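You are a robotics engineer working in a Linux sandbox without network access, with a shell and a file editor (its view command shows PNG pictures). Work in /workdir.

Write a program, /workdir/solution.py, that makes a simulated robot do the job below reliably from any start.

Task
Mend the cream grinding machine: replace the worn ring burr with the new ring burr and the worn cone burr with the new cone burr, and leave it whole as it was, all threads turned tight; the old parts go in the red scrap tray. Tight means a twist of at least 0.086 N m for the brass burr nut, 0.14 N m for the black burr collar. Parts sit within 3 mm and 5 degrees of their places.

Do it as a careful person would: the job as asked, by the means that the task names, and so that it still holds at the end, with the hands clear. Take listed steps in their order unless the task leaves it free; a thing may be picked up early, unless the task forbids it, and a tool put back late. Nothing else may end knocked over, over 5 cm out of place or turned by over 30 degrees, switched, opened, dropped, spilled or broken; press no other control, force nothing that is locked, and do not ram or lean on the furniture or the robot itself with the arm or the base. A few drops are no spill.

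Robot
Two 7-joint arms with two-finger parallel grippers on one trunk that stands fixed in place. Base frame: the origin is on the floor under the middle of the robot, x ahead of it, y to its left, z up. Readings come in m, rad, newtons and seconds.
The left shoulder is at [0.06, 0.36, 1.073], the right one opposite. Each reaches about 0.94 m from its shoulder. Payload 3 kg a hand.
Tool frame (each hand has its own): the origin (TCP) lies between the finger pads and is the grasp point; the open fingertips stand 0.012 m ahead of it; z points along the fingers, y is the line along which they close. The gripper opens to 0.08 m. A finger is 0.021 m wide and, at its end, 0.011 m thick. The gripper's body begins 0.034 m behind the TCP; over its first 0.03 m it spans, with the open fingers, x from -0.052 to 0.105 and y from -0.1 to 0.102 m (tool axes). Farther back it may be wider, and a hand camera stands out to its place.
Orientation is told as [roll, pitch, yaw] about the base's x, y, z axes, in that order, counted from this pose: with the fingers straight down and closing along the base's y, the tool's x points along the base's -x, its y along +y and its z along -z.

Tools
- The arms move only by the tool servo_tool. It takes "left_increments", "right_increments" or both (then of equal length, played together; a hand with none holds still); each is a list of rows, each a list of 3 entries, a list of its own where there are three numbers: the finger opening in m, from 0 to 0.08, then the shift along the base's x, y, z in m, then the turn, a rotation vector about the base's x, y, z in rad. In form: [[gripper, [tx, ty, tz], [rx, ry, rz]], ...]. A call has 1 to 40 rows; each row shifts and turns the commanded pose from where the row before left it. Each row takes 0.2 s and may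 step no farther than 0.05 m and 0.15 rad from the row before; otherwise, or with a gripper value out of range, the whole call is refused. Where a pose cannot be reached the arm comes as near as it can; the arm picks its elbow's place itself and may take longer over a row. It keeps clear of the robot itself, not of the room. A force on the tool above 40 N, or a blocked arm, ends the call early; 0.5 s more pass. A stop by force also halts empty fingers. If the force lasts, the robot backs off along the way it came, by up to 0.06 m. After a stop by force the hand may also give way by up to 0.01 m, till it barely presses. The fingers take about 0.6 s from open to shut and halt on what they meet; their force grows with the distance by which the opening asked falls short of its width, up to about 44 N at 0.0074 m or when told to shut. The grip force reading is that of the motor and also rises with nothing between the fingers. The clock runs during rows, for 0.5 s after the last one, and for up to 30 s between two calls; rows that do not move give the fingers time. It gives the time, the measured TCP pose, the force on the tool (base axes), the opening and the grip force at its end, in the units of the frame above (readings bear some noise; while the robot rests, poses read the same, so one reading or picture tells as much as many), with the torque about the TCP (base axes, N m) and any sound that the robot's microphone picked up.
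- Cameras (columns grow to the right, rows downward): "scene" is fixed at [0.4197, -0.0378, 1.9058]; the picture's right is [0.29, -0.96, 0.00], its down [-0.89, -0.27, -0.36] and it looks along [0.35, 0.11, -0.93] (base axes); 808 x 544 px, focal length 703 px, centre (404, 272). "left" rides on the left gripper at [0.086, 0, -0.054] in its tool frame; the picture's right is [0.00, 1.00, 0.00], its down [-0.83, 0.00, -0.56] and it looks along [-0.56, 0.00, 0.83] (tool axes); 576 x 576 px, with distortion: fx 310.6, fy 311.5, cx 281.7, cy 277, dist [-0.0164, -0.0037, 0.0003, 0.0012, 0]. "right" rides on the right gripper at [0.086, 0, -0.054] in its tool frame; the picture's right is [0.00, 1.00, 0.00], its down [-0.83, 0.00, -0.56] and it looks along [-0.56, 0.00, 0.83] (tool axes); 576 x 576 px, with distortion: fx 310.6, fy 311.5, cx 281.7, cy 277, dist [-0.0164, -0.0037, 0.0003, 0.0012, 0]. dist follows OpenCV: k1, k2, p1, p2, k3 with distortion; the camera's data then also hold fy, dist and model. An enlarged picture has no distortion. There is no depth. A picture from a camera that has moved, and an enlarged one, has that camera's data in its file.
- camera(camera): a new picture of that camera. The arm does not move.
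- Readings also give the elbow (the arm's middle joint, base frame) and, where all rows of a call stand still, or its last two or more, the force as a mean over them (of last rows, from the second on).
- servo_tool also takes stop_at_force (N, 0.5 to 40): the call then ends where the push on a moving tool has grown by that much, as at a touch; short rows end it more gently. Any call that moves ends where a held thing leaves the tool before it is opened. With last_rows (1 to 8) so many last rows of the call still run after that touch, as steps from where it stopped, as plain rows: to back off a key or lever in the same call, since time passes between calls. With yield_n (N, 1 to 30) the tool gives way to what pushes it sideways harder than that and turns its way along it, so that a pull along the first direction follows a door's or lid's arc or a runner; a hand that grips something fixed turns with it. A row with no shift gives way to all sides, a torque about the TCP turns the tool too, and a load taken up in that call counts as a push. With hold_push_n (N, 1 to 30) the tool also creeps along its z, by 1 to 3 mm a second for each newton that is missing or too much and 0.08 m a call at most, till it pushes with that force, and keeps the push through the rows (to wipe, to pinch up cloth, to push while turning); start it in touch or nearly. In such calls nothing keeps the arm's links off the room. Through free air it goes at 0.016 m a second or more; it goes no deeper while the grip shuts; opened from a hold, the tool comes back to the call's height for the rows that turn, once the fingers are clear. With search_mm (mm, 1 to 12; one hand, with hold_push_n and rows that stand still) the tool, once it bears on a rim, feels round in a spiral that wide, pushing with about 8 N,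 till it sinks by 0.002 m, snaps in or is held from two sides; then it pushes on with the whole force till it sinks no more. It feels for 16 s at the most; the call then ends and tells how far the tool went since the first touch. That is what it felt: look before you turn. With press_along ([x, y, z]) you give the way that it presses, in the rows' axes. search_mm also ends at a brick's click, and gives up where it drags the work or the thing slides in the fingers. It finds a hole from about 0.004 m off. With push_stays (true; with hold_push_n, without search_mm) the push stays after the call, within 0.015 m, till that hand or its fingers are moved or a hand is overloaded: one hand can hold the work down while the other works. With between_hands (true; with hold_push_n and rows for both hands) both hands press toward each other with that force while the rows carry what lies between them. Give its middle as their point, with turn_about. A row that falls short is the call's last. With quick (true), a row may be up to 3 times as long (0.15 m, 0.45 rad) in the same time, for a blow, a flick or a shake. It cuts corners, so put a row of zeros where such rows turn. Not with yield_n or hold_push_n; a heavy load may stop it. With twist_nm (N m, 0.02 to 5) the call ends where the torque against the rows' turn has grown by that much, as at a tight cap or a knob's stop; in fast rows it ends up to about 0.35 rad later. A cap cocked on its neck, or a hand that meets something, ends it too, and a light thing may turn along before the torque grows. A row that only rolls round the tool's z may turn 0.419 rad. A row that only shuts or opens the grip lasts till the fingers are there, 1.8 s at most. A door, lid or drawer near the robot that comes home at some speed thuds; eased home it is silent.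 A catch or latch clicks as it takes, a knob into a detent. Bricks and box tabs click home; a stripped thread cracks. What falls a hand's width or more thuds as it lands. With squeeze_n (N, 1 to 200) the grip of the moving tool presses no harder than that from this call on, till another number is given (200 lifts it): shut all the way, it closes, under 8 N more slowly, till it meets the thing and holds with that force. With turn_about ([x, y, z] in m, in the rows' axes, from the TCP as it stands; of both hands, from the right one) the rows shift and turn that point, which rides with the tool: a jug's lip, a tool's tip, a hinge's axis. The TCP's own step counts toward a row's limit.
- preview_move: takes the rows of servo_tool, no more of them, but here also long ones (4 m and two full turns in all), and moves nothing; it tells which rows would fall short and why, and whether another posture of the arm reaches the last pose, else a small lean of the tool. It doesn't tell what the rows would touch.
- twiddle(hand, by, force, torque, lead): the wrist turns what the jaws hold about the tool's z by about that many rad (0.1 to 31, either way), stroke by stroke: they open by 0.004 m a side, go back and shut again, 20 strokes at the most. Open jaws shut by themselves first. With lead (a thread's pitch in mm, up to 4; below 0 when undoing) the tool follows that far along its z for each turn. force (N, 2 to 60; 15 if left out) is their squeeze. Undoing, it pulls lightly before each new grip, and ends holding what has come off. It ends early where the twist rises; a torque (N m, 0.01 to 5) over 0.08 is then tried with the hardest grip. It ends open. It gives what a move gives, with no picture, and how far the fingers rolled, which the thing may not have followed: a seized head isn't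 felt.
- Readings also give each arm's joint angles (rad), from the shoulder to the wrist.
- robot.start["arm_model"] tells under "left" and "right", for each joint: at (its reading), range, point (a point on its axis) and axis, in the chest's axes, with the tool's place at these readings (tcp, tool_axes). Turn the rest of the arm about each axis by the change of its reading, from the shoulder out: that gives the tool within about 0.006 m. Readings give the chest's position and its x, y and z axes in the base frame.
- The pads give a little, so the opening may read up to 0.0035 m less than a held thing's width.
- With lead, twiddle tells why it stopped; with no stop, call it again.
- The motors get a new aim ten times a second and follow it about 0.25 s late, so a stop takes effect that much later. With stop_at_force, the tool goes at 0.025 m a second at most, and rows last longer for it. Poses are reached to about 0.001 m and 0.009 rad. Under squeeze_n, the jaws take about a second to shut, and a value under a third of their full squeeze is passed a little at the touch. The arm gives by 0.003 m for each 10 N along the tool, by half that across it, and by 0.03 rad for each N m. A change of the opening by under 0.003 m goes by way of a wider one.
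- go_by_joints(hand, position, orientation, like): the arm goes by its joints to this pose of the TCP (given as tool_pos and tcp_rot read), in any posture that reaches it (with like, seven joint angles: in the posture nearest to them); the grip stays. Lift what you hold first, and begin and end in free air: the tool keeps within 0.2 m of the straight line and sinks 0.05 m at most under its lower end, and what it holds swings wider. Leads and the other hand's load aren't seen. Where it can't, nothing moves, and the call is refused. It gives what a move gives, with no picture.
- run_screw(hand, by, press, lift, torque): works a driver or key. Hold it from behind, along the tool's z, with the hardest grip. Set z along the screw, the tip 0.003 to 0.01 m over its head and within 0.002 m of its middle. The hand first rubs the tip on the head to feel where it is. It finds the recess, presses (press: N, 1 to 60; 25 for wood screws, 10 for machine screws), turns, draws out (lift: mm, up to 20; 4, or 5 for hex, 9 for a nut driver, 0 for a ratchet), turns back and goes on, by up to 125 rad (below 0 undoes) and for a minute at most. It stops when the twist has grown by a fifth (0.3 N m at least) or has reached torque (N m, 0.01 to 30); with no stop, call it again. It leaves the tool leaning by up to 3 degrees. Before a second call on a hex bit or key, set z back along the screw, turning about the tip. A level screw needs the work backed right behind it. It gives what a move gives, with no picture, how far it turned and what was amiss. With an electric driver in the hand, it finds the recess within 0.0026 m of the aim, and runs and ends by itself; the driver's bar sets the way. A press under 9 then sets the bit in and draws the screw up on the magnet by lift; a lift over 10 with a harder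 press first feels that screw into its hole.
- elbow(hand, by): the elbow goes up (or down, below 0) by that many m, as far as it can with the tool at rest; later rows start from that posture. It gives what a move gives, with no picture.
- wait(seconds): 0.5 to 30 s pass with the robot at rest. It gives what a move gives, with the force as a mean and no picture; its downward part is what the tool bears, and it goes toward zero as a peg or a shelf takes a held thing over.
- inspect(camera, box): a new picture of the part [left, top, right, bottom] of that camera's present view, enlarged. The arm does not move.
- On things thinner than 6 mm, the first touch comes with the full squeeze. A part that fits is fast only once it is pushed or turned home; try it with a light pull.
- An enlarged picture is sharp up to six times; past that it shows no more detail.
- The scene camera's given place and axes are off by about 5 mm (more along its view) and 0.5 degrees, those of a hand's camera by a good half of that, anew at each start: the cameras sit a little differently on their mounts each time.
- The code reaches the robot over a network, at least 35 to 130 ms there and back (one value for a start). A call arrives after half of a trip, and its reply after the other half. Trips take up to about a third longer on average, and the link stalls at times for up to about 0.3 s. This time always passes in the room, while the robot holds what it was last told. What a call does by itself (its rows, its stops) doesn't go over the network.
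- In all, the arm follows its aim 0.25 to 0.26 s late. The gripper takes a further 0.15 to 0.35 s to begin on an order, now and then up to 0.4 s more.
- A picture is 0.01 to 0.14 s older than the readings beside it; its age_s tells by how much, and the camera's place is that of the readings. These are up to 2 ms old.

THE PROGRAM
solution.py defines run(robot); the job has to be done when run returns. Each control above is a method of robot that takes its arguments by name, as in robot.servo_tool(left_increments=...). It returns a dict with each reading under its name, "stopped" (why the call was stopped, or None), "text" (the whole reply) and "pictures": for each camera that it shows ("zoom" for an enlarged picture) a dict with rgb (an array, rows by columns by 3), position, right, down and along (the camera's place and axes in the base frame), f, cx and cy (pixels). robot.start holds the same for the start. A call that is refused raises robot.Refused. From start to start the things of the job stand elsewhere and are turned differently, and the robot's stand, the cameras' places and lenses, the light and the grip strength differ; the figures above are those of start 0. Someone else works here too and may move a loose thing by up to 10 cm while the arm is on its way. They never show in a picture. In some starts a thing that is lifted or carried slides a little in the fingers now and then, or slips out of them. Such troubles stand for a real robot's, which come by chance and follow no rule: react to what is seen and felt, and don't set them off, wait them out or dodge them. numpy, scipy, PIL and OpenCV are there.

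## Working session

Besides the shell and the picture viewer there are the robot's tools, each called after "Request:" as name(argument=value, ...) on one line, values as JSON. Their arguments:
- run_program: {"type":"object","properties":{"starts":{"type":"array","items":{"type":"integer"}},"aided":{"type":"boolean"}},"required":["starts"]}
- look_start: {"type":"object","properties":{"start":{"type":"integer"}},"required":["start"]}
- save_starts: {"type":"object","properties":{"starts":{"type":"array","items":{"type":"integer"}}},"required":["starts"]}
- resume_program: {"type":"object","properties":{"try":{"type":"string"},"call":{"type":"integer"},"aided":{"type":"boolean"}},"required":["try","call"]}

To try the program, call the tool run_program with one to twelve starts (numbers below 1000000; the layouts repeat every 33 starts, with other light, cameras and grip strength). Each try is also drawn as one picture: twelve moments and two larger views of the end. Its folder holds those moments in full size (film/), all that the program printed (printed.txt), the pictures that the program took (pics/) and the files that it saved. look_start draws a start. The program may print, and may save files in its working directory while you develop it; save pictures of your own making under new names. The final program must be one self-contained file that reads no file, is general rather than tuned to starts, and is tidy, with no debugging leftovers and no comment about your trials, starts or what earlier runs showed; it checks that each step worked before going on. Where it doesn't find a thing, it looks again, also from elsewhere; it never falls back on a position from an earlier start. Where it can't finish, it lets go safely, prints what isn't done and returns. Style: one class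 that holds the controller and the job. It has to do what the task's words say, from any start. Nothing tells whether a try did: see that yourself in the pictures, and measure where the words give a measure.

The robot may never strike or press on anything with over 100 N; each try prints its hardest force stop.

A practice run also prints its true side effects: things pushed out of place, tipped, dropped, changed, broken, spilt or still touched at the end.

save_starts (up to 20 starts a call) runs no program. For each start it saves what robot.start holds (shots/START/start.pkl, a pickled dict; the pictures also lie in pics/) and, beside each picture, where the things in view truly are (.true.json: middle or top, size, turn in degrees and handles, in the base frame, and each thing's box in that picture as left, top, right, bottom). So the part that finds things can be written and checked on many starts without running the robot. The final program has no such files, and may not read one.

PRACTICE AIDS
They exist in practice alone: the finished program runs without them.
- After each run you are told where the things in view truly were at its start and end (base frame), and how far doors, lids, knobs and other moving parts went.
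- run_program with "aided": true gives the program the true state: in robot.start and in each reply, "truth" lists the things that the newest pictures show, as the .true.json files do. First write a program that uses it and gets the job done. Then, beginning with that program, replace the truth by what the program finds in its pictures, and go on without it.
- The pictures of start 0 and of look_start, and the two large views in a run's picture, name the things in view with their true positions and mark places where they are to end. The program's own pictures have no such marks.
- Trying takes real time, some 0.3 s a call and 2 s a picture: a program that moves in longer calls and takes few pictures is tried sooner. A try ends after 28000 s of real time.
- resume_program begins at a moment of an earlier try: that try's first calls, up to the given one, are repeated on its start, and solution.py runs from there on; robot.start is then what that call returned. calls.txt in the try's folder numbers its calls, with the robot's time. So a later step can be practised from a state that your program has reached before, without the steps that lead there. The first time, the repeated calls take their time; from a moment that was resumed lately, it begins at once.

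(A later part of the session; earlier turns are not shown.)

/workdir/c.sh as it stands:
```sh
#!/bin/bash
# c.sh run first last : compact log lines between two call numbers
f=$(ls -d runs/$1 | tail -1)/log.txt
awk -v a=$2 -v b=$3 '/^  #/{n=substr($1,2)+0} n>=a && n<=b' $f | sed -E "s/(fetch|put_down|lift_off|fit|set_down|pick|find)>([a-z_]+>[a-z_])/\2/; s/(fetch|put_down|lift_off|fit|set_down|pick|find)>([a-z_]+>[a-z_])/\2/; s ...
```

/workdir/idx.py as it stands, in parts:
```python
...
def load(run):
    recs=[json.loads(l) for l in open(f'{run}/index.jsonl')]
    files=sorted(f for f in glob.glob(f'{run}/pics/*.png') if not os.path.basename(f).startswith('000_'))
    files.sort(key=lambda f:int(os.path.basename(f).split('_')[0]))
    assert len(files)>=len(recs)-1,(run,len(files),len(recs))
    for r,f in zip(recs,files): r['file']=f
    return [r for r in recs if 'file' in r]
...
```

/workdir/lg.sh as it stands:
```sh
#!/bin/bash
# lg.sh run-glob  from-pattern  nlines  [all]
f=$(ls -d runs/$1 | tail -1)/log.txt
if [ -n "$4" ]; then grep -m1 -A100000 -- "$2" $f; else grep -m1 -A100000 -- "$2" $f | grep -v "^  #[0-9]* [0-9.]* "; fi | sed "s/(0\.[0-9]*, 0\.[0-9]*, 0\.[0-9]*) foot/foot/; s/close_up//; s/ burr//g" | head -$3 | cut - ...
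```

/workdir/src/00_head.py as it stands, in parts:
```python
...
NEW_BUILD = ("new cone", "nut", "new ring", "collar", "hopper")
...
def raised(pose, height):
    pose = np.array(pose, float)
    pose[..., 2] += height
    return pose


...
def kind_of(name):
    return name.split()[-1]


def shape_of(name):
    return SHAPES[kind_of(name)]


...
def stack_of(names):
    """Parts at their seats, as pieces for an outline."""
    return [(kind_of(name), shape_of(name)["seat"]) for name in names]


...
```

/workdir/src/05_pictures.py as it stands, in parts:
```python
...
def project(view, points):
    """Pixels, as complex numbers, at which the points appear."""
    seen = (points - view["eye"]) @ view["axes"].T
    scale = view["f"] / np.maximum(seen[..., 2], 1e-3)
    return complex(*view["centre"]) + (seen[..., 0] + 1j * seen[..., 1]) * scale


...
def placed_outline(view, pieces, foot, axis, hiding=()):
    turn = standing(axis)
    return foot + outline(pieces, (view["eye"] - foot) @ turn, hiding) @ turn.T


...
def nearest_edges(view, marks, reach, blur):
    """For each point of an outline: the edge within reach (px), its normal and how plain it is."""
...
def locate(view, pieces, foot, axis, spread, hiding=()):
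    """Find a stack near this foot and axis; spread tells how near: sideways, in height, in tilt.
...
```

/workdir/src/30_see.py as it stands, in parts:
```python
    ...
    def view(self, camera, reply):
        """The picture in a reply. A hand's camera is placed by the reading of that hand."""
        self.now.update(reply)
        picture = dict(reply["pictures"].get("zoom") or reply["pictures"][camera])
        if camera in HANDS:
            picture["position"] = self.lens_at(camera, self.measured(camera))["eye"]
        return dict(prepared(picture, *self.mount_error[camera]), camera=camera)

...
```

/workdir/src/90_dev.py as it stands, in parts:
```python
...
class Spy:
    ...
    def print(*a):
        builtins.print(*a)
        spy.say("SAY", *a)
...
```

```bash
cd /workdir && W=210 bash lg.sh 027_start341 "BEGIN bring new ring" 70
```

```text
BEGIN bring new ring machine
  #368 PIC 51 left zoom move>fetch>place_machine>look_at_machine>
      locate ['seat', 'shaft', 'cone', 'nut'] foot [ 0.7125 -0.0901  0.752 ] moved [-0.1  0.1 -0.1] lean 0.0 seen 0.89 [('brass nut', [0.713, -0.09, 0.899], 0.891, 0)]
    -> place_machine ['left'] None 0.017
BEGIN pick left new ring
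  #371 PIC 52 left zoom move>fetch>pick>approach>look_at>
      locate ['ring'] foot [0.6881 0.1487 0.7518] moved [-0.3  0.2  0. ] lean 0.3 seen 1.0 [('new ring', [0.688, 0.149, 0.764], 0.752, 0)]
    -> has_colour ['new ring'] True
      locate ['ring'] foot [0.6879 0.1487 0.752 ] moved [-0.2  0.1 -0.1] lean 0.0 seen 1.0 [('new ring', [0.688, 0.149, 0.764], 0.752, 0)]
    -> look_at ['left', 'new ring'] True
BEGIN fit left new ring
SAY the new ring slipped out of the left hand
  #382 PIC 53 left zoom move>find>find_on_machine>look_at_machine>
      locate ['ring'] foot [ 0.7114 -0.0897  0.8619] moved [-1.1  0.4 -2.2] lean 1.4 seen 0.62 
    -> has_colour ['new ring'] True
      locate ['ring'] foot [ 0.7135 -0.0902  0.8684] moved [ 1.  -0.1 -3.7] lean 10.9 seen 0.55 
    -> has_colour ['new ring'] True
      locate ['ring'] foot [ 0.7118 -0.0899  0.876 ] moved [-0.7  0.2 -4. ] lean 9.6 seen 0.58 
    -> has_colour ['new ring'] True
      locate ['ring'] foot [ 0.7107 -0.089   0.8801] moved [-1.8  1.1 -7.9] lean 12.8 seen 0.53 
    -> has_colour ['new ring'] True
      locate ['ring'] foot [ 0.7044 -0.0869  0.8892] moved [-8.1  3.2 -6.8] lean 9.1 seen 0.47 
    -> has_colour ['new ring'] True
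      locate ['ring'] foot [ 0.7067 -0.0892  0.8973] moved [-5.8  0.9 -6.7] lean 6.0 seen 0.21 
    -> has_colour ['new ring'] True
    -> find_on_machine ['left', 'new ring'] True
BEGIN lift_off right new ring
  #399 PIC 54 right zoom move>find>find_on_machine>look_at_machine>
      locate ['ring'] foot [ 0.7096 -0.0929  0.8578] moved [-2.8 -2.9 -6.3] lean 3.1 seen 0.83 
      locate ['ring'] foot [ 0.7157 -0.0874  0.8662] moved [ 3.2  2.7 -5.8] lean 12.8 seen 0.4 
    -> has_colour ['new ring'] True
      locate ['ring'] foot [ 0.7092 -0.0924  0.8782] moved [-3.3 -2.3 -1.8] lean 1.9 seen 0.53 
    -> has_colour ['new ring'] True
      locate ['ring'] foot [ 0.7094 -0.0925  0.8799] moved [-3.1 -2.4 -8.1] lean 4.5 seen 0.44 
    -> has_colour ['new ring'] True
      locate ['ring'] foot [ 0.7085 -0.0925  0.8884] moved [-3.9 -2.4 -7.7] lean 6.0 seen 0.27 
    -> has_colour ['new ring'] True
      locate ['ring'] foot [ 0.7106 -0.0899  0.9074] moved [-1.9  0.2  3.4] lean 11.6 seen 0.22 
    -> has_colour ['new ring'] False
  #400 PIC 55 right zoom move>find>find_on_machine>look_at> cpu2.7
      locate ['ring'] foot [ 0.709  -0.0945  0.8589] moved [-3.5 -4.4 -8.1] lean 3.9 seen 0.8 
    -> has_colour ['new ring'] True
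      locate ['ring'] foot [ 0.7094 -0.0918  0.853 ] moved [ 0.8  0.3 -1. ] lean 1.6 seen 0.78 
    -> has_colour ['new ring'] True
    -> look_at ['right', 'new ring'] True
    -> find_on_machine ['right', 'new ring'] True
  #403 PIC 56 right zoom move>fetch>place_machine>look_at_machine>
      locate ['seat', 'shaft', 'cone', 'nut'] foot [ 0.7125 -0.0903  0.752 ] moved [ 0.  -0.2 -0. ] lean 0.0 seen 0.86 [('brass nut', [0.713, -0.09, 0.899], 0.891, 0)]
    -> place_machine ['right'] None 0.017
BEGIN pick right new ring
  #406 PIC 57 right zoom move>fetch>pick>approach>look_at>
      locate ['ring'] foot [ 0.7105 -0.0933  0.8533] moved [ 1.5  1.1 -5.6] lean 1.5 seen 0.63 
    -> has_colour ['new ring'] True
      locate ['ring'] foot [ 0.7114 -0.0915  0.8515] moved [ 0.6  0.9 -0.9] lean 0.9 seen 0.71 
    -> look_at ['right', 'new ring'] False
  #421 PIC 58 right zoom move>find>find_on_machine>look_at_machine>
      locate ['ring'] foot [ 0.7106 -0.0919  0.8625] moved [-1.9 -1.6 -1.5] lean 1.3 seen 0.5 
    -> has_colour ['new ring'] True
      locate ['ring'] foot [ 0.7102 -0.0919  0.8777] moved [-2.3 -1.6  5.6] lean 6.5 seen 0.46 
    -> has_colour ['new ring'] True
      locate ['ring'] foot [ 0.7086 -0.0923  0.8789] moved [-3.9 -2.  -1.2] lean 0.9 seen 0.49 
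    -> has_colour ['new ring'] True
      locate ['ring'] foot [ 0.7081 -0.0924  0.8788] moved [-4.4 -2.1 -9.2] lean 3.2 seen 0.49 
    -> has_colour ['new ring'] True
      locate ['ring'] foot [ 0.7088 -0.092   0.8874] moved [-3.7 -1.7 -8.7] lean 3.5 seen 0.23 
    -> has_colour ['new ring'] True
      locate ['ring'] foot [ 0.7107 -0.0913  0.9069] moved [-1.9 -1.   2.9] lean 10.8 seen 0.21 
    -> has_colour ['new ring'] False
  #422 PIC 59 right zoom move>find>find_on_machine>look_at> cpu2.5
      locate ['ring'] foot [ 0.7085 -0.0944  0.8586] moved [-4.  -4.1 -8.4] lean 3.6 seen 0.79 
```

```bash
cd /workdir && W=210 bash lg.sh 027_start357 "DROPPED new ring" 75
```

```text
SAY DROPPED new ring [ 0.     -0.      0.1992]
SAY the new ring slipped out of the left hand
  #414 PIC 64 left zoom move>find>find_on_machine>look_at_machine>
      locate ['ring'] foot [0.7132 0.0103 0.8641] moved [ 0.3  0.2 -0.1] lean 3.8 seen 0.58 
    -> has_colour ['new ring'] True
      locate ['ring'] foot [0.7163 0.0097 0.8664] moved [ 3.4 -0.4 -5.8] lean 14.1 seen 0.49 
    -> has_colour ['new ring'] True
      locate ['ring'] foot [0.7109 0.0112 0.8805] moved [-2.   1.2  0.2] lean 12.5 seen 0.59 
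    -> has_colour ['new ring'] True
      locate ['ring'] foot [0.7103 0.0115 0.8806] moved [-2.7  1.4 -7.6] lean 7.8 seen 0.53 
    -> has_colour ['new ring'] True
      locate ['ring'] foot [0.7079 0.0123 0.8891] moved [-5.   2.2 -7.2] lean 5.8 seen 0.34 
    -> has_colour ['new ring'] True
      locate ['ring'] foot [0.708  0.0117 0.8967] moved [-4.9  1.7 -7.5] lean 4.2 seen 0.23 
    -> has_colour ['new ring'] True
    -> find_on_machine ['left', 'new ring'] True
BEGIN lift_off right new ring
  #428 PIC 65 right zoom move>find>find_on_machine>look_at_machine>
      locate ['ring'] foot [0.7122 0.0076 0.8561] moved [-0.8 -2.4 -8.1] lean 4.2 seen 0.83 
      locate ['ring'] foot [0.714  0.0096 0.8684] moved [ 1.1 -0.5 -3.8] lean 10.8 seen 0.57 
    -> has_colour ['new ring'] True
      locate ['ring'] foot [0.7102 0.0076 0.8808] moved [-2.8 -2.4  0.5] lean 6.6 seen 0.48 
    -> has_colour ['new ring'] True
      locate ['ring'] foot [0.7087 0.006  0.8823] moved [-4.2 -4.  -5.9] lean 3.8 seen 0.47 
    -> has_colour ['new ring'] True
      locate ['ring'] foot [0.7093 0.0079 0.8888] moved [-3.6 -2.2 -7.4] lean 3.4 seen 0.3 
    -> has_colour ['new ring'] True
      locate ['ring'] foot [0.7099 0.011  0.9068] moved [-3.1  0.9  2.6] lean 13.3 seen 0.2 
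    -> has_colour ['new ring'] True
  #429 PIC 66 right zoom move>find>find_on_machine>look_at> cpu2.4
      locate ['ring'] foot [0.7102 0.0052 0.8586] moved [-2.7 -4.9 -8.7] lean 4.4 seen 0.82 
    -> has_colour ['new ring'] True
    -> look_at ['right', 'new ring'] True
    -> find_on_machine ['right', 'new ring'] True
  #432 PIC 67 right zoom move>fetch>place_machine>look_at_machine>
      locate ['seat', 'shaft', 'cone', 'nut'] foot [0.7132 0.0097 0.7521] moved [ 0.2 -0.4 -0.2] lean 0.0 seen 0.89 [('brass nut', [0.713, 0.01, 0.899], 0.891, 0)]
    -> place_machine ['right'] None 0.0
BEGIN pick right new ring
  #435 PIC 68 right zoom move>fetch>pick>approach>look_at>
      locate ['ring'] foot [0.7125 0.0083 0.8518] moved [ 2.2  3.1 -6.7] lean 0.7 seen 0.69 
    -> has_colour ['new ring'] True
      locate ['ring'] foot [0.7128 0.009  0.8512] moved [ 0.4  0.6 -0.6] lean 1.2 seen 0.76 
    -> has_colour ['new ring'] True
    -> look_at ['right', 'new ring'] True
  #437 PIC 69 right zoom move>fetch>pick>approach>look_at>
      locate ['ring'] foot [0.7123 0.0108 0.8512] moved [-0.2  2.5 -0.6] lean 0.2 seen 0.75 
    -> has_colour ['new ring'] True
      locate ['ring'] foot [0.7123 0.0108 0.8512] moved [-0.  0.  0.] lean 0.2 seen 0.74 
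    -> has_colour ['new ring'] True
    -> look_at ['right', 'new ring'] True
  #448 PIC 70 right zoom move>find>find_on_machine>look_at_machine>
      locate ['ring'] foot [0.7126 0.0075 0.8562] moved [-0.6 -2.1 -8. ] lean 4.1 seen 0.82 
      locate ['ring'] foot [0.7146 0.0094 0.8681] moved [ 1.4 -0.3 -4.1] lean 11.3 seen 0.57 
    -> has_colour ['new ring'] True
      locate ['ring'] foot [0.7103 0.0073 0.8819] moved [-2.8 -2.4  1.6] lean 7.7 seen 0.53 
    -> has_colour ['new ring'] True
      locate ['ring'] foot [0.7097 0.0073 0.8824] moved [-3.4 -2.4 -5.8] lean 6.7 seen 0.49 
    -> has_colour ['new ring'] True
      locate ['ring'] foot [0.7084 0.0062 0.8884] moved [-4.8 -3.5 -7.8] lean 6.9 seen 0.32 
    -> has_colour ['new ring'] True
      locate ['ring'] foot [0.7106 0.0119 0.9077] moved [-2.5  2.2  3.5] lean 12.6 seen 0.21 
    -> has_colour ['new ring'] True
  #449 PIC 71 right zoom move>find>find_on_machine>look_at> cpu2.6
      locate ['ring'] foot [0.7101 0.0051 0.8589] moved [-3.1 -4.6 -8.3] lean 3.5 seen 0.83 
    -> has_colour ['new ring'] True
    -> look_at ['right', 'new ring'] True
    -> find_on_machine ['right', 'new ring'] True
  #452 PIC 72 right zoom move>fetch>place_machine>look_at_machine>
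      locate ['seat', 'shaft', 'cone', 'nut'] foot [0.7132 0.0099 0.7521] moved [ 0.   0.3 -0.2] lean 0.0 seen 0.89 [('brass nut', [0.713, 0.01, 0.899], 0.891, 0)]
    -> place_machine ['right'] None 0.0
BEGIN pick right new ring
  #455 PIC 73 right zoom move>fetch>pick>approach>look_at>
      locate ['ring'] foot [0.7118 0.0078 0.8523] moved [ 1.7  2.8 -6.6] lean 1.0 seen 0.64 
    -> has_colour ['new ring'] True
      locate ['ring'] foot [0.7123 0.0089 0.8513] moved [ 0.4  0.7 -0.7] lean 1.3 seen 0.73 
```

```bash
cd /workdir && W=250 bash c.sh 027_start341 372 382 | grep -v locate; cat pv.py; python3 pv.py v.png 3 400 027_start341:53,54,55 027_start357:64,65,66
```

```text
#372 682.4 move>close_on>feel_down>home_in l n3 p[0.6874,0.1493,0.8359] e[-0.5,0.6,0.6] r[0.003,0.0,-0.367] F[0.19,-0.06,-0.14] T0.02 E[0.3,0.28,1.27] w0.0658 g0.0  
#373 684.8 move>close_on>feel_down>feel l n9 p[0.6873,0.1491,0.7944] e[-0.6,0.4,1.0] r[0.003,0.0,-0.367] F[-1.7,-0.1,-0.1] T-0.02 E[0.32,0.27,1.26] w0.0658 g0.0 
#374 686.2 move>close_on>feel_down>feel l n4 p[0.6885,0.1489,0.7749] e[0.6,0.2,0.4] r[0.003,0.002,-0.367] F[-0.3,-0.5,0.8] T0.02 E[0.33,0.27,1.24] w0.0658 g0.1 
#375 689.4 move>close_on>grip l n1 p[0.6885,0.1486,0.7748] e[0.6,-0.1,0.3] r[0.003,0.002,-0.367] F[-0.15,0.03,0.08] T0.02 E[0.33,0.27,1.24] w0.0453 g24.5 
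#376 691.3 move>fetch>pick l n4 p[0.6888,0.1491,0.8046] e[0.9,0.4,0.1] r[0.003,-0.002,-0.367] F[0.1,0.3,0.4] T-0.02 E[0.32,0.27,1.26] w0.0274 g0.1  row 4: the held thing left the tool
BEGIN fit left new ring
#377 695.2 move>fit>go l n14 p[0.7125,-0.0903,0.9492] e[0.0,-0.2,-2.1] r[0.002,0.003,-0.602] F[-0.6,-0.3,0.6] T0.01 E[0.32,0.19,1.17] w0.0 g32.3  
#378 696.3 move>fit>go l n2 p[0.7125,-0.0903,0.9491] e[0.0,-0.2,-2.2] r[0.002,0.004,-0.6] F[0.17,0.39,-0.22] T-0.02 E[0.32,0.19,1.17] w0.0 g32.3  
SAY the new ring slipped out of the left hand
#379 697.5 move>release l n1 p[0.7125,-0.0903,0.9492] e[0.0,-0.2,-2.1] r[0.002,0.004,-0.6] F[0.09,0.18,-0.27] T0.01 E[0.32,0.19,1.17] w0.012 g0.0  
#380 699.1 move>find_on_machine>look_at_machine l n1 p[0.7125,-0.0903,0.9492] e[0.0,-0.2,-2.1] r[0.002,0.004,-0.6] F[0.05,0.0,-0.19] T0.0 E[0.32,0.19,1.17] w0.0801 g0.0  
#381 700.3 move>find_on_machine>look_at_machine>go l n3 p[0.7125,-0.0901,0.943] e[0.0,-0.0,0.0] r[0.002,0.004,-0.6] F[0.31,-0.29,-0.17] T0.03 E[0.32,0.19,1.16] w0.0801 g0.0  
#382 PIC 53 left zoom move>find_on_machine>look_at_machine
-> has_colour ['new ring'] True
-> has_colour ['new ring'] True
-> has_colour ['new ring'] True
-> has_colour ['new ring'] True
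-> has_colour ['new ring'] True
-> has_colour ['new ring'] True
-> find_on_machine ['left','new ring'] True
BEGIN lift_off right new ring
# pv.py out cols size run:k run:k ...
import sys, glob, idx, cv2, numpy as np
out,cols,size=sys.argv[1],int(sys.argv[2]),int(sys.argv[3])
ims=[]
for a in sys.argv[4:]:
    run,ks=a.split(':'); run=sorted(glob.glob('runs/'+run))[-1]; recs=idx.load(run)
    for k in ks.split(','):
        r=recs[int(k)]; im=cv2.imread(r['file'])
        if r['hand']!='scene': im=im[::-1,::-1].copy()
        s=size/max(im.shape[:2]); im=cv2.resize(im,None,fx=s,fy=s,interpolation=cv2.INTER_AREA if s<1 else cv2.INTER_CUBIC)
        c=np.zeros((size,size,3),np.uint8); c[:im.shape[0],:im.shape[1]]=im[:size,:size]
        t=f"{run[5:].replace('start','')}:{k} {r['hand'][0]} {r['tag'].replace('>close_up','').split('>')[-1]}"
        cv2.putText(c,t,(4,14),0,0.45,(0,0,0),3); cv2.putText(c,t,(4,14),0,0.45,(0,255,255),1); ims.append(c)
while len(ims)%cols: ims.append(np.zeros_like(ims[0]))
cv2.imwrite(out,np.vstack([np.hstack(ims[i:i+cols]) for i in range(0,len(ims),cols)]))
```

View /workdir/v.png

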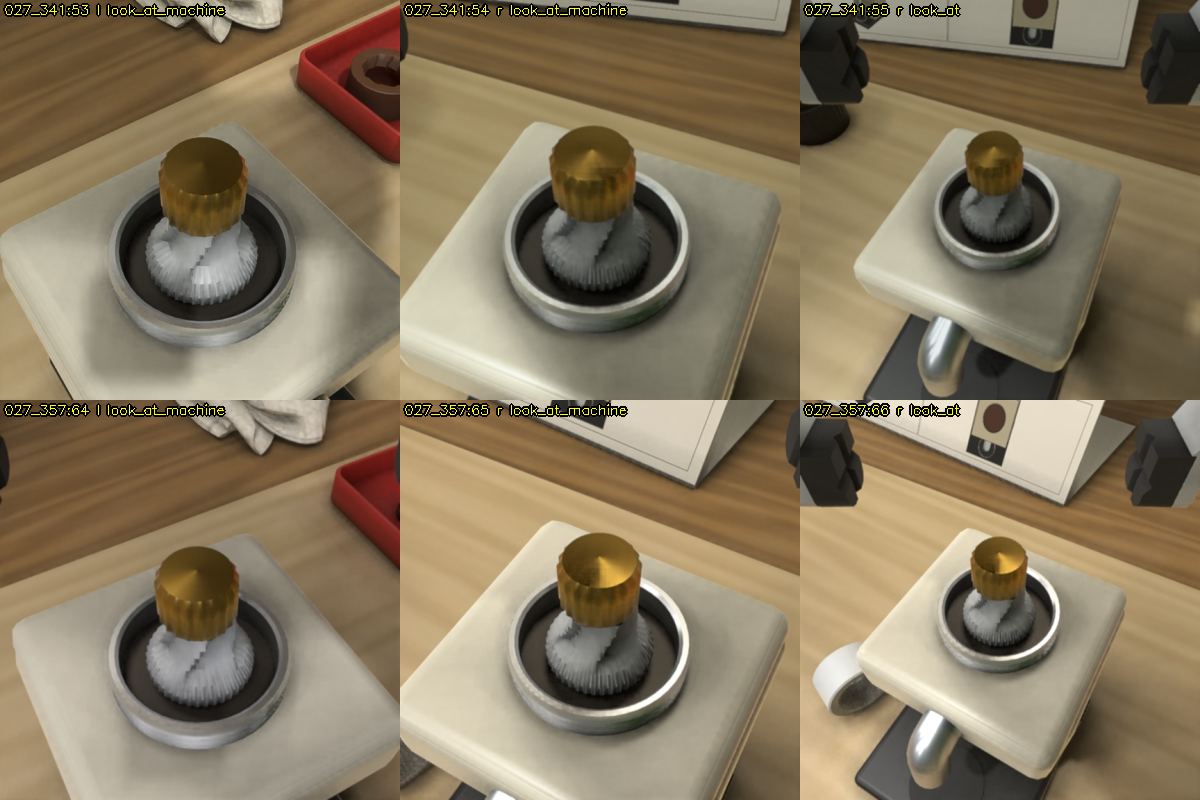

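```bash
cd /workdir && sed -n 1,300p src/05_pictures.py; cat idx.py off.py
```

```text
# ---------------------------------------------------------------------- outlines in pictures

def prepared(picture, shift=(0, 0, 0), turn=(0, 0, 0)):
    """A picture without distortion, its camera put right by a shift and a turn in its own axes."""
    rgb, f = picture["rgb"], picture["f"]
    centre = np.array([picture["cx"], picture["cy"]])
    if "dist" in picture:
        lens = [np.array([[f, 0, centre[0]], [0, fy, centre[1]], [0, 0, 1]])
                for fy in (picture["fy"], f)]
        rgb = cv2.undistort(rgb, lens[0], np.array(picture["dist"]), None, lens[1])
    axes = np.array([picture["right"], picture["down"], picture["along"]])
    return dict(rgb=rgb, f=f, centre=centre, edges={}, eye=picture["position"] + shift @ axes,
                axes=Rotation.from_rotvec(turn).as_matrix() @ axes)


def project(view, points):
    """Pixels, as complex numbers, at which the points appear."""
    seen = (points - view["eye"]) @ view["axes"].T
    scale = view["f"] / np.maximum(seen[..., 2], 1e-3)
    return complex(*view["centre"]) + (seen[..., 0] + 1j * seen[..., 1]) * scale


def on_level(view, pixels, height):
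    """The points at this height that appear at the pixels."""
    flat = (np.asarray(pixels) - complex(*view["centre"])) / view["f"]
    rays = np.stack([flat.real, flat.imag, np.ones(flat.shape)], -1) @ view["axes"]
    return view["eye"] + rays * ((height - view["eye"][2]) / np.minimum(rays[..., 2:], -1e-3))


def in_picture(view, pixels, margin=2):
    rows, columns = view["rgb"].shape[:2]
    return (pixels.real > margin) & (pixels.real < columns - margin) \
        & (pixels.imag > margin) & (pixels.imag < rows - margin)


def sample(image, pixels):
    pixels = np.atleast_2d(pixels) - (0.5 + 0.5j)
    return cv2.remap(image, pixels.real.astype(np.float32), pixels.imag.astype(np.float32),
                     cv2.INTER_LINEAR)


def edge_field(view, blur):
    """For each pixel the square of the colour gradient as a complex number: raw, and levelled."""
    if blur not in view["edges"]:
        lab = cv2.cvtColor(view["rgb"].astype(np.float32) / 255, cv2.COLOR_RGB2Lab)
        lab = cv2.GaussianBlur(lab * np.float32([1, 1.4, 1.4]), (0, 0), blur)
        across, down = (cv2.Sobel(lab, -1, k, 1 - k) * (blur / 8) for k in (1, 0))
        raw = np.dstack([(across ** 2 - down ** 2).sum(2), (2 * across * down).sum(2)])
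        size = np.hypot(raw[..., 0], raw[..., 1])
        around = cv2.blur(np.sqrt(size), (int(8 * blur) + 1,) * 2) ** 2
        view["edges"][blur] = raw, raw / (size + around + 0.3)[..., None]
    return view["edges"][blur]


def edge_strength(field, pixels, normals):
    """How strongly the picture changes along the normals (unit complex numbers) at the pixels."""
    found = sample(field, pixels)
    return found[..., 0] * (normals ** 2).real + found[..., 1] * (normals ** 2).imag


def outline(pieces, eye, hiding=()):
    """The visible edges of a stack of round pieces, each given as (kind, height of its foot).

    Gives pairs of points a short way apart along the edges, in the frame of the stack."""
    distance, bearing = np.hypot(*eye[:2]), np.arctan2(eye[1], eye[0])
    step = max(r for kind, _ in pieces for r, _, _ in PROFILES[kind]) / 13000
    marks = []
    for kind, lift in pieces:
        corners = np.array(PROFILES[kind]) * (0.001, 0.001, 1) + (0, lift, 0)
        for k, (r, z, look) in enumerate(corners):
            if look == HIDDEN:
                continue
            angles = np.linspace(0, 2 * np.pi, max(int(2 * np.pi * r / step), 24), endpoint=False)
            before = corners[k] - corners[k - 1]
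            after = corners[(k + 1) % len(corners)] - corners[k]
            if look == ROUNDED:
                outside = distance * np.cos(angles - bearing) - r
                facing = [side[1] * outside - side[0] * (eye[2] - z) for side in (before, after)]
                angles = angles[facing[0] * facing[1] < 0]
            marks += [[(r, angle, z), (r, angle + 0.01, z)] for angle in angles]
            flare, rise, change = after
            if look + change != HIDDEN and rise > 0.002:
                limb = (r - flare / rise * (z - eye[2])) / distance
                shares = np.arange(step / 2, rise, step) / rise if abs(limb) < 1 else []
                marks += [[(r + s * flare, bearing + side * np.arccos(limb), z + s * rise)
                           for s in (share, share + 0.01)] for share in shares for side in (-1, 1)]
    r, angle, z = np.moveaxis(np.array(marks), -1, 0)
    marks = np.stack([r * np.cos(angle), r * np.sin(angle), z], -1)
    solid = np.zeros((1100, 200), np.uint8)  # a half section, four pixels to the mm
    for kind, lift in (*pieces, *hiding):
        corners = np.array(PROFILES[kind])[:, :2] + (0, 1000 * lift + 10)
        cv2.fillPoly(solid, [np.round(corners * 4).astype(np.int32)], 1)
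    solid = cv2.erode(solid, np.ones((3, 3), np.uint8))
    towards = eye - marks[:, 0]
    towards /= np.linalg.norm(towards, axis=1, keepdims=True)
    way = marks[:, :1] + towards[:, None] * np.arange(0.001, 0.09, 0.001)[:, None]
    rows = np.clip(np.round(way[..., 2] * 4000 + 40).astype(int), 0, 1099)
    columns = np.minimum(np.round(np.hypot(way[..., 0], way[..., 1]) * 4000).astype(int), 199)
    return marks[~solid[rows, columns].any(1)]


def placed_outline(view, pieces, foot, axis, hiding=()):
    turn = standing(axis)
    return foot + outline(pieces, (view["eye"] - foot) @ turn, hiding) @ turn.T


def in_pixels(view, marks):
    """Pixels and unit normals of an outline."""
    pixels = project(view, marks)
    along = pixels[:, 1] - pixels[:, 0]
    return pixels[:, 0], 1j * along / np.maximum(np.abs(along), 1e-9)


def match(view, marks, shifts, blur):
    """How well the outline, moved by each of the shifts, lies on edges of the picture."""
    _, normals = in_pixels(view, marks)
    field = edge_field(view, blur)[1]
    return np.concatenate([
        edge_strength(field, project(view, marks[:, 0] + shifts[k:k + 4000, None]), normals).mean(1)
        for k in range(0, len(shifts), 4000)])


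def nearest_edges(view, marks, reach, blur):
    """For each point of an outline: the edge within reach (px), its normal and how plain it is."""
    pixels, normals = in_pixels(view, marks)
    steps = np.linspace(-reach, reach, 21)
    probes = pixels[:, None] + normals[:, None] * steps
    raw, levelled = (edge_strength(field, probes, normals[:, None])
                     for field in edge_field(view, blur))
    raw = np.sqrt(np.maximum(raw, 0))
    peak = (raw[:, 1:-1] > raw[:, :-2]) & (raw[:, 1:-1] >= raw[:, 2:])
    plain = np.where(peak & in_picture(view, probes[:, 1:-1]), np.maximum(levelled[:, 1:-1], 0), 0)
    best = np.argmax(plain * (1 - 0.6 * (steps[1:-1] / reach) ** 2), axis=1)
    each = np.arange(len(best))
    before, at, after = (raw[each, best + k] for k in range(3))
    between = 0.5 * (after - before) / np.maximum(2 * at - before - after, 1e-9)
    offset = steps[best + 1] + np.clip(between, -0.5, 0.5) * (steps[1] - steps[0])
    return pixels + normals * offset, normals, plain[each, best]


def adjust(view, outline_at, guess, spread, reaches):
    """Find the numbers with which outline_at(numbers) lies best on the picture's edges.

    They are expected at zero, give or take spread. Gives them and the share of it that was seen."""
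    numbers, spread = np.array(guess, float), np.array(spread)
    marks = outline_at(numbers)
    pixel_size = np.mean((marks[:, 0] - view["eye"]) @ view["axes"][2]) / view["f"]
    for reach in reaches:
        edges, normals, plain = nearest_edges(view, marks, reach, 1.2 if reach < 7 else 2.5)
        for _ in range(3):
            pixels = project(view, marks[:, 0])
            miss = ((edges - pixels) / normals).real
            nudged = np.array([project(view, outline_at(numbers + change)[:, 0])
                               for change in 1e-4 * np.eye(len(spread))])
            slopes = ((nudged - pixels) / normals).real.T / 1e-4
            weights = plain ** 2 / (1 + (miss / (0.3 * reach)) ** 2)
            weights *= 30 / len(miss) / max(0.00015 / pixel_size, 0.5) ** 2
            numbers += np.linalg.solve((slopes.T * weights) @ slopes + np.diag(spread ** -2.0),
                                       (slopes.T * weights) @ miss - numbers / spread ** 2)
            marks = outline_at(numbers)
    plain = nearest_edges(view, marks, reaches[-1], 1.2)[2]
    return numbers, np.mean(np.clip(plain / 0.4, 0, 1) ** 2)


def coarseness(view, marks):
    """The blur (px) with which to look for an outline, and the step (m) that goes with it."""
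    size = np.std(project(view, marks[:, 0]))
    blur = 5.0 if size > 60 else 2.5 if size > 25 else 1.2
    return blur, 1.3 * blur * np.mean((marks[:, 0] - view["eye"]) @ view["axes"][2]) / view["f"]


def locate(view, pieces, foot, axis, spread, hiding=()):
    """Find a stack near this foot and axis; spread tells how near: sideways, in height, in tilt.

    Gives its foot, its axis and the share of its outline that was seen."""
    turn = standing(axis)
    points = outline(pieces, (view["eye"] - foot) @ turn, hiding)
    if len(points) < 10 \
            or np.mean(in_picture(view, project(view, foot + points[:, 0] @ turn.T))) < 0.3:
        return foot, axis, 0.0
    middle = np.mean(points[:, 0, 2]) * UP
    pivot = foot + turn @ middle

    def leaning(numbers):
        return turn @ Rotation.from_rotvec([*numbers[3:], 0]).as_matrix()

    def placed(numbers, points):
        return pivot + numbers[:3] + (points - middle) @ leaning(numbers).T

    sigmas = np.array(spread)[[0, 0, 1, 2, 2]]
    blur, step = coarseness(view, placed(np.zeros(5), points))
    shifts = lattice(2.5 * sigmas[:3], max(step, (np.prod(5 * sigmas[:3]) / 12000) ** (1 / 3)))
    lean_step = max(1.2 * step / np.std(points[:, 0], 0).max(), sigmas[3] / 1.01)
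    leans = lattice(2 * sigmas[3:], lean_step) if sigmas[3] > 0.05 else [(0, 0)]
    score = np.array([match(view, placed(np.r_[0, 0, 0, lean], points[::2]), shifts, blur)
                      for lean in leans]) - 0.004 * np.sum((shifts / sigmas[:3]) ** 2, 1)
    k, j = np.unravel_index(np.argmax(score), score.shape)
    guess = np.r_[shifts[j], leans[k]]
    for reaches in ((2.4, 2.4, 1.6), (1.6, 1.0, 0.6)):
        eye = middle + (view["eye"] - pivot - guess[:3]) @ leaning(guess)
        points = outline(pieces, eye, hiding)
        guess, seen = adjust(view, lambda numbers: placed(numbers, points), guess, sigmas,
                             np.maximum(blur * np.array(reaches), 2.0))
    if abs(np.mean(in_pixels(view, placed(guess, points))[1] ** 2)) > 0.62:
        seen = 0.0  # from here the outline is little more than a line, which any edge would fit
    return placed(guess, np.zeros(3)), leaning(guess)[:, 2], seen


def locate_any_way_up(view, kind, middle, spread):
    """Like locate, for a part that may lie in any way about this middle."""
    piece, half = [(kind, 0.0)], SHAPES[kind]["height"] / 2
    blur, step = coarseness(view, placed_outline(view, piece, middle, UP))
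    shifts = lattice((2 * spread, 2 * spread, 0.0), max(1.3 * step, spread / 6)) @ view["axes"]
    found = []
    for heights, tilt, favour in ((np.r_[1, -1, np.zeros(34)], 0.04, 0.1),  # at rest on a level
                                  (np.linspace(0.98, -0.98, 140), 0.09, 0.0)):
        bearings, widths = 2.4 * np.arange(len(heights)), np.sqrt(1 - heights ** 2)
        tried = []
        for axis in np.c_[widths * np.cos(bearings), widths * np.sin(bearings), heights]:
            foot = middle - half * axis
            score = match(view, placed_outline(view, piece, foot, axis)[::2], shifts, 1.6 * blur)
            tried.append((score.max() + 0.03 * axis[2], foot + shifts[np.argmax(score)], axis))
        for _, foot, axis in sorted(tried, key=lambda each: -each[0])[:7]:
            foot, axis, seen = locate(view, piece, foot, axis, (0.002, 0.003, tilt))
            found.append((seen + favour + 0.03 * axis[2], foot, axis, tilt))
    _, foot, axis, tilt = max(found, key=lambda each: each[0])
    return locate(view, piece, foot, axis, (0.002, 0.002, tilt))


def is_reversed(view, kind, foot, axis, expected):
    """Whether a part whose two ends have much the same outline is really the other way round.

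    Only its foot has a round mouth. If neither end faces the camera, the expected axis decides."""
    shape = SHAPES[kind]
    if "mouth" not in shape:
        return False
    foot_is_near = (foot + axis * shape["height"] / 2 - view["eye"]) @ axis > 0
    end = foot if foot_is_near else foot + axis * shape["height"]
    if abs((end - view["eye"]) @ axis) < 0.62 * np.linalg.norm(end - view["eye"]):
        return axis @ expected < -0.5
    angles = np.linspace(0, 2 * np.pi, 60, endpoint=False)[:, None] + (0, 0.01)
    rim = shape["mouth"] * np.stack([np.cos(angles), np.sin(angles), 0 * angles], -1)
    shifts = lattice((0.0012, 0.0012, 0.0), 0.0003) @ view["axes"]
    blur = 2.5 if np.linalg.norm(end - view["eye"]) < 0.0002 * view["f"] else 1.2
    return foot_is_near != (match(view, end + rim @ standing(axis).T, shifts, blur).max() > 0.35)


def sweep(view, pieces, middle, halves):
    """The place on a level stretch at which an upright stack fits the picture best."""
    shifts = lattice((0.03, 0.03, 0.0), 0.003)
    best = (-1.0, middle)
    for tile in middle + lattice((*halves, 0.0), 0.06):
        if in_picture(view, project(view, tile + 0.15 * UP), -30):
            score = match(view, placed_outline(view, pieces, tile, UP)[::4], shifts, 1.6)
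            if score.max() > best[0]:
                best = (score.max(), tile + shifts[np.argmax(score)])
    return best


def rectangle(half_x, half_y, height, shift=0.0):
    """The outline of a level rectangle, without its rounded corners."""
    marks = []
    for side, share in itertools.product((-1, 1), np.linspace(-0.85, 0.85, 24)):
        marks.append([(shift + side * half_x, s * half_y, height) for s in (share, share + 0.01)])
        marks.append([(shift + s * half_x, side * half_y, height) for s in (share, share + 0.01)])
    return np.array(marks)


def fit_flat(views, marks, middle, halves, yaws):
    """The place and yaw at which an outline that stands level fits the pictures best."""
    shifts = lattice((*halves, 0.0), 0.003)
    for blur in (2.5, 1.2):
        outlines = [middle + marks @ turned(yaw).T for yaw in yaws]
        score = np.array([sum(match(view, each, shifts, blur) for view in views)
                          for each in outlines])
        k, j = np.unravel_index(np.argmax(score), score.shape)
        middle, yaw = middle + shifts[j], yaws[k]
        shifts = lattice((0.004, 0.004, 0.0), 0.001)
        yaws = yaw + np.linspace(-1, 1, 9) * (yaws[1] - yaws[0])
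    return middle, yaw, score.max()


def tint(rgb):
    """Brightness, redness and blueness, as logarithms."""
    red, green, blue = np.moveaxis(np.log(rgb.astype(np.float32) + 8), -1, 0)
    return np.stack([green, red - green, blue - green], -1)


def covered(view, points):
    """A mask of the pixels inside the hull of the points."""
    pixels = project(view, points)
    mask = np.zeros(view["rgb"].shape[:2], np.uint8)
    cv2.fillConvexPoly(mask, cv2.convexHull(np.c_[pixels.real, pixels.imag].astype(np.int32)), 1)
    return mask > 0


def blobs(likeness, radius):
    """Indices and scores of the round patches of this radius (in cells), the best first."""
import json, glob, os, numpy as np, cv2
def load(run):
    recs=[json.loads(l) for l in open(f'{run}/index.jsonl')]
    files=sorted(f for f in glob.glob(f'{run}/pics/*.png') if not os.path.basename(f).startswith('000_'))
    files.sort(key=lambda f:int(os.path.basename(f).split('_')[0]))
    assert len(files)>=len(recs)-1,(run,len(files),len(recs))
    for r,f in zip(recs,files): r['file']=f
    return [r for r in recs if 'file' in r]
if __name__=='__main__':
    import sys
    for r in load(sys.argv[1]): print(r['k'],r['call'],r['hand'],r['tag'],r['file'].split('/')[-1])
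import idx, cv2, numpy as np, solution as S, glob
np.set_printoptions(precision=4,suppress=True,linewidth=200)
def view(run,k):
    r=idx.load(sorted(glob.glob('runs/'+run))[-1])[k]
    p={a:(np.array(b) if isinstance(b,list) else b) for a,b in r['meta'].items()}
    p['rgb']=cv2.imread(r['file'])[...,::-1].copy()
    v=S.prepared(p,*np.array(r['mount'])); v['camera']=r['hand']
    return v,r
def draw(v,marks,name=None,col=(0,0,255),im=None):
    im=v['rgb'][...,::-1].copy() if im is None else im
    for q in S.project(v,marks[:,0]): cv2.circle(im,(int(q.real),int(q.imag)),2,col,-1)
    if name: cv2.imwrite(name,im[::-1,::-1])
    return im
```

```bash
cd /workdir && ls runs | cut -d_ -f1 | uniq -c | tail -8; cat > t30.py <<'EOF'
import sys, glob, idx, off, numpy as np, solution as S, pickle, base64
from multiprocessing import Pool
UP=S.UP
def seen_of(view, marks, reach=2.0):
    if len(marks)<5: return np.nan
    plain=S.nearest_edges(view, marks, reach, 1.2)[2]
    return np.mean(np.clip(plain/0.4,0,1)**2)
def one(a):
    run,k=a
    v,r=off.view(run,k)
    fitted=r['build']
    if tuple(fitted)!=S.NEW_BUILD[:len(fitted)] or len(fitted)==5: return
    name=S.NEW_BUILD[len(fitted)]
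    machine=np.array(r['machine']); shape=S.shape_of(name); piece=[(S.kind_of(name),0.0)]
    home=S.raised(machine,shape['seat']); pieces=S.BARE_MACHINE+S.stack_of(fitted)
    best=(home,UP,0)
    for lift in np.arange(0, shape["clear"] - shape["seat"], 0.008):
        below=[(kind, seat-shape['seat']-lift) for kind,seat in pieces]
        f=S.locate(v,piece,S.raised(home,lift),UP,(0.002,0.003,0.09) if lift else (0.001,0.002,0.04),below)
        if f[0][2]>home[2]-0.003 and f[2]>best[2]: best=f
        if best[2]>0.8: break
    foot,_,bare=S.locate(v,pieces,machine,UP,(0.001,0.0003,0.0001))
    al=S.placed_outline(v,pieces,foot,UP); vis=S.placed_outline(v,pieces,foot,UP,[(S.kind_of(name),best[0][2]-machine[2])])
    hid=al[~np.isin(S.project(v,al[:,0]),S.project(v,vis[:,0]))]
    return name,'find' if 'find_on' in r['tag'] else 'place',run[4:],k,round(best[2],2),round(bare,2),round(seen_of(v,hid,3.0),2),len(hid),len(al)
jobs=[]
for run in sorted(glob.glob('runs/'+sys.argv[1])):
    for r in idx.load(run):
        if 'look_at_machine' in r['tag']: jobs.append((run[5:],r['k']))
with Pool(2) as p: out=[x for x in p.map(one,jobs) if x]
pickle.dump(out,open('/tmp/t30.pkl','wb'))
for name in S.NEW_BUILD:
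    for w in ('find','place'):
        a=np.array([x[4:] for x in out if x[:2]==(name,w)],float)
        if len(a): print(name,w,len(a),'part',np.nanpercentile(a[:,0],[0,10,50,90,100]).round(2),'bare',np.nanpercentile(a[:,1],[0,10,50,90,100]).round(2),'hid',np.nanpercentile(a[:,2],[0,10,50,90,100]).round(2),a[:,3:].mean(0).round())
EOF
time python3 t30.py '02[46]_*' 2>&1 | grep -v Warn
```

```text
      1 020
     12 021
      7 022
     12 023
     12 024
     12 025
     12 026
     12 027
new cone find 22 part [0.69 0.81 0.88 0.93 0.95] bare [0.72 0.73 0.76 0.78 0.78] hid [0.14 0.21 0.26 0.33 0.41] [ 73. 496.]
new cone place 29 part [0.47 0.51 0.58 0.7  0.72] bare [0.83 0.83 0.85 0.87 0.88] hid [0.75 0.79 0.82 0.85 0.86] [131. 496.]
nut find 22 part [0.18 0.3  0.94 0.96 0.97] bare [0.64 0.66 0.69 0.85 0.87] hid [0.19 0.22 0.26 0.77 0.79] [153. 485.]
nut place 25 part [0.19 0.22 0.24 0.31 0.36] bare [0.82 0.83 0.85 0.87 0.87] hid [0.68 0.74 0.77 0.8  0.81] [141. 482.]
new ring find 18 part [0.88 0.94 0.96 0.98 0.99] bare [0.5  0.64 0.67 0.68 0.68] hid [0.15 0.17 0.22 0.25 0.29] [124. 394.]
new ring place 23 part [0.48 0.53 0.62 0.67 0.7 ] bare [0.86 0.86 0.9  0.92 0.93] hid [0.88 0.9  0.92 0.94 0.95] [125. 395.]
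collar find 17 part [0.89 0.9  0.92 0.93 0.94] bare [0.37 0.39 0.4  0.43 0.44] hid [0.25 0.27 0.29 0.33 0.36] [281. 342.]
collar place 32 part [0.28 0.3  0.35 0.37 0.4 ] bare [0.85 0.86 0.89 0.9  0.91] hid [0.82 0.83 0.87 0.89 0.91] [279. 343.]
hopper find 18 part [0.25 0.92 0.96 0.97 0.97] bare [0.4  0.41 0.43 0.47 0.97] hid [0.21 0.22 0.24 0.27 0.97] [341. 497.]
hopper place 21 part [0.   0.   0.15 0.16 0.18] bare [0.89 0.9  0.93 0.94 0.95] hid [0.9  0.92 0.94 0.96 0.96] [298. 465.]
real	4m54.660s
user	7m30.813s
sys	0m22.784s
```

```bash
cd /workdir && for s in "335:DROPPED worn ring \[ 0.0945" "337:DROPPED worn cone" "346:DROPPED worn cone" "357:DROPPED worn cone" "350:DROPPED worn ring"; do echo "== $s"; W=200 bash lg.sh 027_start${s%%:*} "${s#*:}" 22 | grep -v "PIC\|has_colour"; done
```

```text
== 335:DROPPED worn ring \[ 0.0945
SAY DROPPED worn ring [ 0.0945 -0.2093  0.1012]
SAY the worn ring slipped out of the right hand
BEGIN search worn ring [ 0.8078 -0.2991  0.7557]
      locate ['ring'] foot [ 0.8078 -0.2985  0.7554] moved [-5.4 -0.4 -0.3] lean 0.3 seen 1.0 [('worn ring', [0.807, -0.299, 0.768], 0.756, 0)]
      locate ['ring'] foot [ 0.8075 -0.2986  0.7557] moved [-0.3 -0.1 -0.1] lean 0.0 seen 1.0 [('worn ring', [0.807, -0.299, 0.768], 0.756, 0)]
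    -> look_at ['right', 'worn ring'] True
    -> spot_part ['right', 'worn ring'] True
    -> search ['worn ring'] None
BEGIN bring nut board
BEGIN lift_off right nut
      locate ['seat', 'shaft', 'cone', 'nut'] foot [ 0.7127 -0.0902  0.7515] moved [-0.5 -0.4 -0.2] lean 0.0 seen 0.83 [('brass nut', [0.713, -0.09, 0.899], 0.891, 0)]
    -> place_machine ['right'] None 0.0
BEGIN set_down right nut [0.6009 0.1859 0.7666 0.     0.     1.0787]
      locate ['nut'] foot [0.6009 0.1859 0.7916] moved [-0.2 -0.2 -0. ] lean 0.9 seen 0.85 [('brass nut', [0.601, 0.186, 0.8], 0.792, 1)]
      locate ['nut'] foot [0.6005 0.1862 0.7517] moved [-0.4  0.4 -0.1] lean 0.6 seen 0.9 [('brass nut', [0.601, 0.186, 0.76], 0.752, 0)]
== 337:DROPPED worn cone
SAY DROPPED worn cone [ 0.0962 -0.272   0.2   ]
SAY the worn cone slipped out of the right hand
BEGIN search worn cone [ 0.8105 -0.2623  0.7562]
      locate ['cone'] foot [ 0.7844 -0.1956  0.7555] moved [ 2.3  0.2 -0.8] lean 4.0 seen 0.5 [('worn cone', [0.775, -0.2, 0.769], 0.745, 107)]
      locate ['cone'] foot [ 0.7802 -0.1869  0.7697] moved [-0.3 -0.1  0.6] lean 107.7 seen 0.81 [('worn cone', [0.775, -0.2, 0.769], 0.745, 107)]
    -> look_at ['right', 'worn cone'] True
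    -> spot_part ['right', 'worn cone'] True
    -> search ['worn cone'] None
BEGIN bring new cone machine
      locate ['seat', 'shaft'] foot [0.7129 0.0099 0.7521] moved [ 0.  -0.4 -0.1] lean 0.0 seen 0.85 
    -> place_machine ['left'] None 0.0
BEGIN pick left new cone
      locate ['cone'] foot [0.6996 0.2572 0.7525] moved [-1.1  0.3  0.5] lean 0.6 seen 0.87 [('new cone', [0.7, 0.257, 0.764], 0.752, 0)]
      locate ['cone'] foot [0.6999 0.2571 0.7523] moved [ 0.4 -0.1  0.1] lean 0.0 seen 0.87 [('new cone', [0.7, 0.257, 0.764], 0.752, 0)]
== 346:DROPPED worn cone
SAY DROPPED worn cone [ 0.0951 -0.2179  0.0937]
SAY the worn cone slipped out of the right hand
BEGIN search worn cone [ 0.8074 -0.2093  0.7563]
      locate ['cone'] foot [ 0.8072 -0.2103  0.7561] moved [ 2.6  0.3 -0.2] lean 0.2 seen 0.91 [('worn cone', [0.807, -0.21, 0.768], 0.756, 0)]
      locate ['cone'] foot [ 0.8071 -0.2103  0.7563] moved [-0.1 -0.  -0.1] lean 0.0 seen 0.92 [('worn cone', [0.807, -0.21, 0.768], 0.756, 0)]
    -> look_at ['right', 'worn cone'] True
    -> spot_part ['right', 'worn cone'] True
    -> search ['worn cone'] None
BEGIN pick right worn cone
      locate ['cone'] foot [ 0.8076 -0.2097  0.7563] moved [ 0.5  0.5 -0. ] lean 0.1 seen 0.95 [('worn cone', [0.807, -0.21, 0.768], 0.756, 0)]
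      locate ['cone'] foot [ 0.8076 -0.2097  0.7563] moved [-0.  0. -0.] lean 0.0 seen 0.95 [('worn cone', [0.807, -0.21, 0.768], 0.756, 0)]
    -> look_at ['right', 'worn cone'] True
BEGIN set_down right worn cone [ 0.8082 -0.2081  0.7824  0.      0.      1.4615]
      locate ['cone'] foot [ 0.8075 -0.207   0.7962] moved [-0.  -0.1 -0.8] lean 0.2 seen 0.91 [('worn cone', [0.808, -0.207, 0.809], 0.797, 0)]
      locate ['cone'] foot [ 0.8096 -0.2104  0.7565] moved [ 1.4 -2.2  0.1] lean 0.9 seen 0.82 [('worn cone', [0.81, -0.209, 0.768], 0.756, 0)]
== 357:DROPPED worn cone
SAY DROPPED worn cone [ 0.0959 -0.2174  0.1409]
SAY the worn cone slipped out of the right hand
BEGIN search worn cone [ 0.8078 -0.2077  0.7563]
      locate ['cone'] foot [ 0.8088 -0.2067  0.7555] moved [ 2.   0.4 -0.7] lean 0.6 seen 0.92 [('worn cone', [0.809, -0.207, 0.768], 0.756, 0)]
      locate ['cone'] foot [ 0.8086 -0.2069  0.7561] moved [-0.3 -0.1 -0.1] lean 0.0 seen 0.92 [('worn cone', [0.809, -0.207, 0.768], 0.756, 0)]
    -> look_at ['right', 'worn cone'] True
    -> spot_part ['right', 'worn cone'] True
    -> search ['worn cone'] None
BEGIN pick right worn cone
      locate ['cone'] foot [ 0.8093 -0.208   0.7567] moved [ 0.7 -1.1  0.6] lean 1.5 seen 0.83 [('worn cone', [0.809, -0.207, 0.768], 0.756, 0)]
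      locate ['cone'] foot [ 0.8094 -0.2074  0.7564] moved [0.1 0.6 0.2] lean 0.0 seen 0.77 [('worn cone', [0.809, -0.207, 0.768], 0.756, 0)]
    -> look_at ['right', 'worn cone'] True
BEGIN set_down right worn cone [ 0.8091 -0.2074  0.7828  0.      0.      1.4622]
      locate ['cone'] foot [ 0.8097 -0.2064  0.7949] moved [ 0.7  1.  -0.5] lean 0.6 seen 0.89 [('worn cone', [0.809, -0.207, 0.807], 0.795, 1)]
      locate ['cone'] foot [ 0.8094 -0.2098  0.7565] moved [ 0.3 -2.1  0.3] lean 1.2 seen 0.83 [('worn cone', [0.809, -0.209, 0.768], 0.756, 0)]
== 350:DROPPED worn ring
SAY DROPPED worn ring [ 0.0384 -0.1117  0.1975]
SAY the worn ring slipped out of the right hand
BEGIN search worn ring [ 0.753  -0.1523  0.7523]
      locate ['ring'] foot [ 0.7879 -0.1707  0.7524] moved [1.7 0.6 0.2] lean 1.8 seen 0.42 [('worn ring', [0.783, -0.169, 0.775], 0.746, 90)]
      locate ['ring'] foot [ 0.7918 -0.1765  0.7742] moved [-0.5 -0.1  1.1] lean 88.9 seen 0.92 [('worn ring', [0.783, -0.169, 0.775], 0.746, 90)]
    -> look_at ['right', 'worn ring'] True
    -> spot_part ['right', 'worn ring'] True
    -> search ['worn ring'] None
BEGIN pick right worn ring
      locate ['ring'] foot [ 0.7911 -0.1773  0.7749] moved [-0.7 -0.9  0.7] lean 89.0 seen 0.97 [('worn ring', [0.783, -0.169, 0.775], 0.746, 90)]
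    -> look_at ['right', 'worn ring'] True
BEGIN set_down right worn ring [ 0.8085 -0.3137  0.7863  0.      0.      1.5574]
      locate ['ring'] foot [ 0.8086 -0.3317  0.8203] moved [-0.3  0.5  0. ] lean 94.7 seen 0.98 [('worn ring', [0.809, -0.32, 0.819], 0.789, 84)]
```

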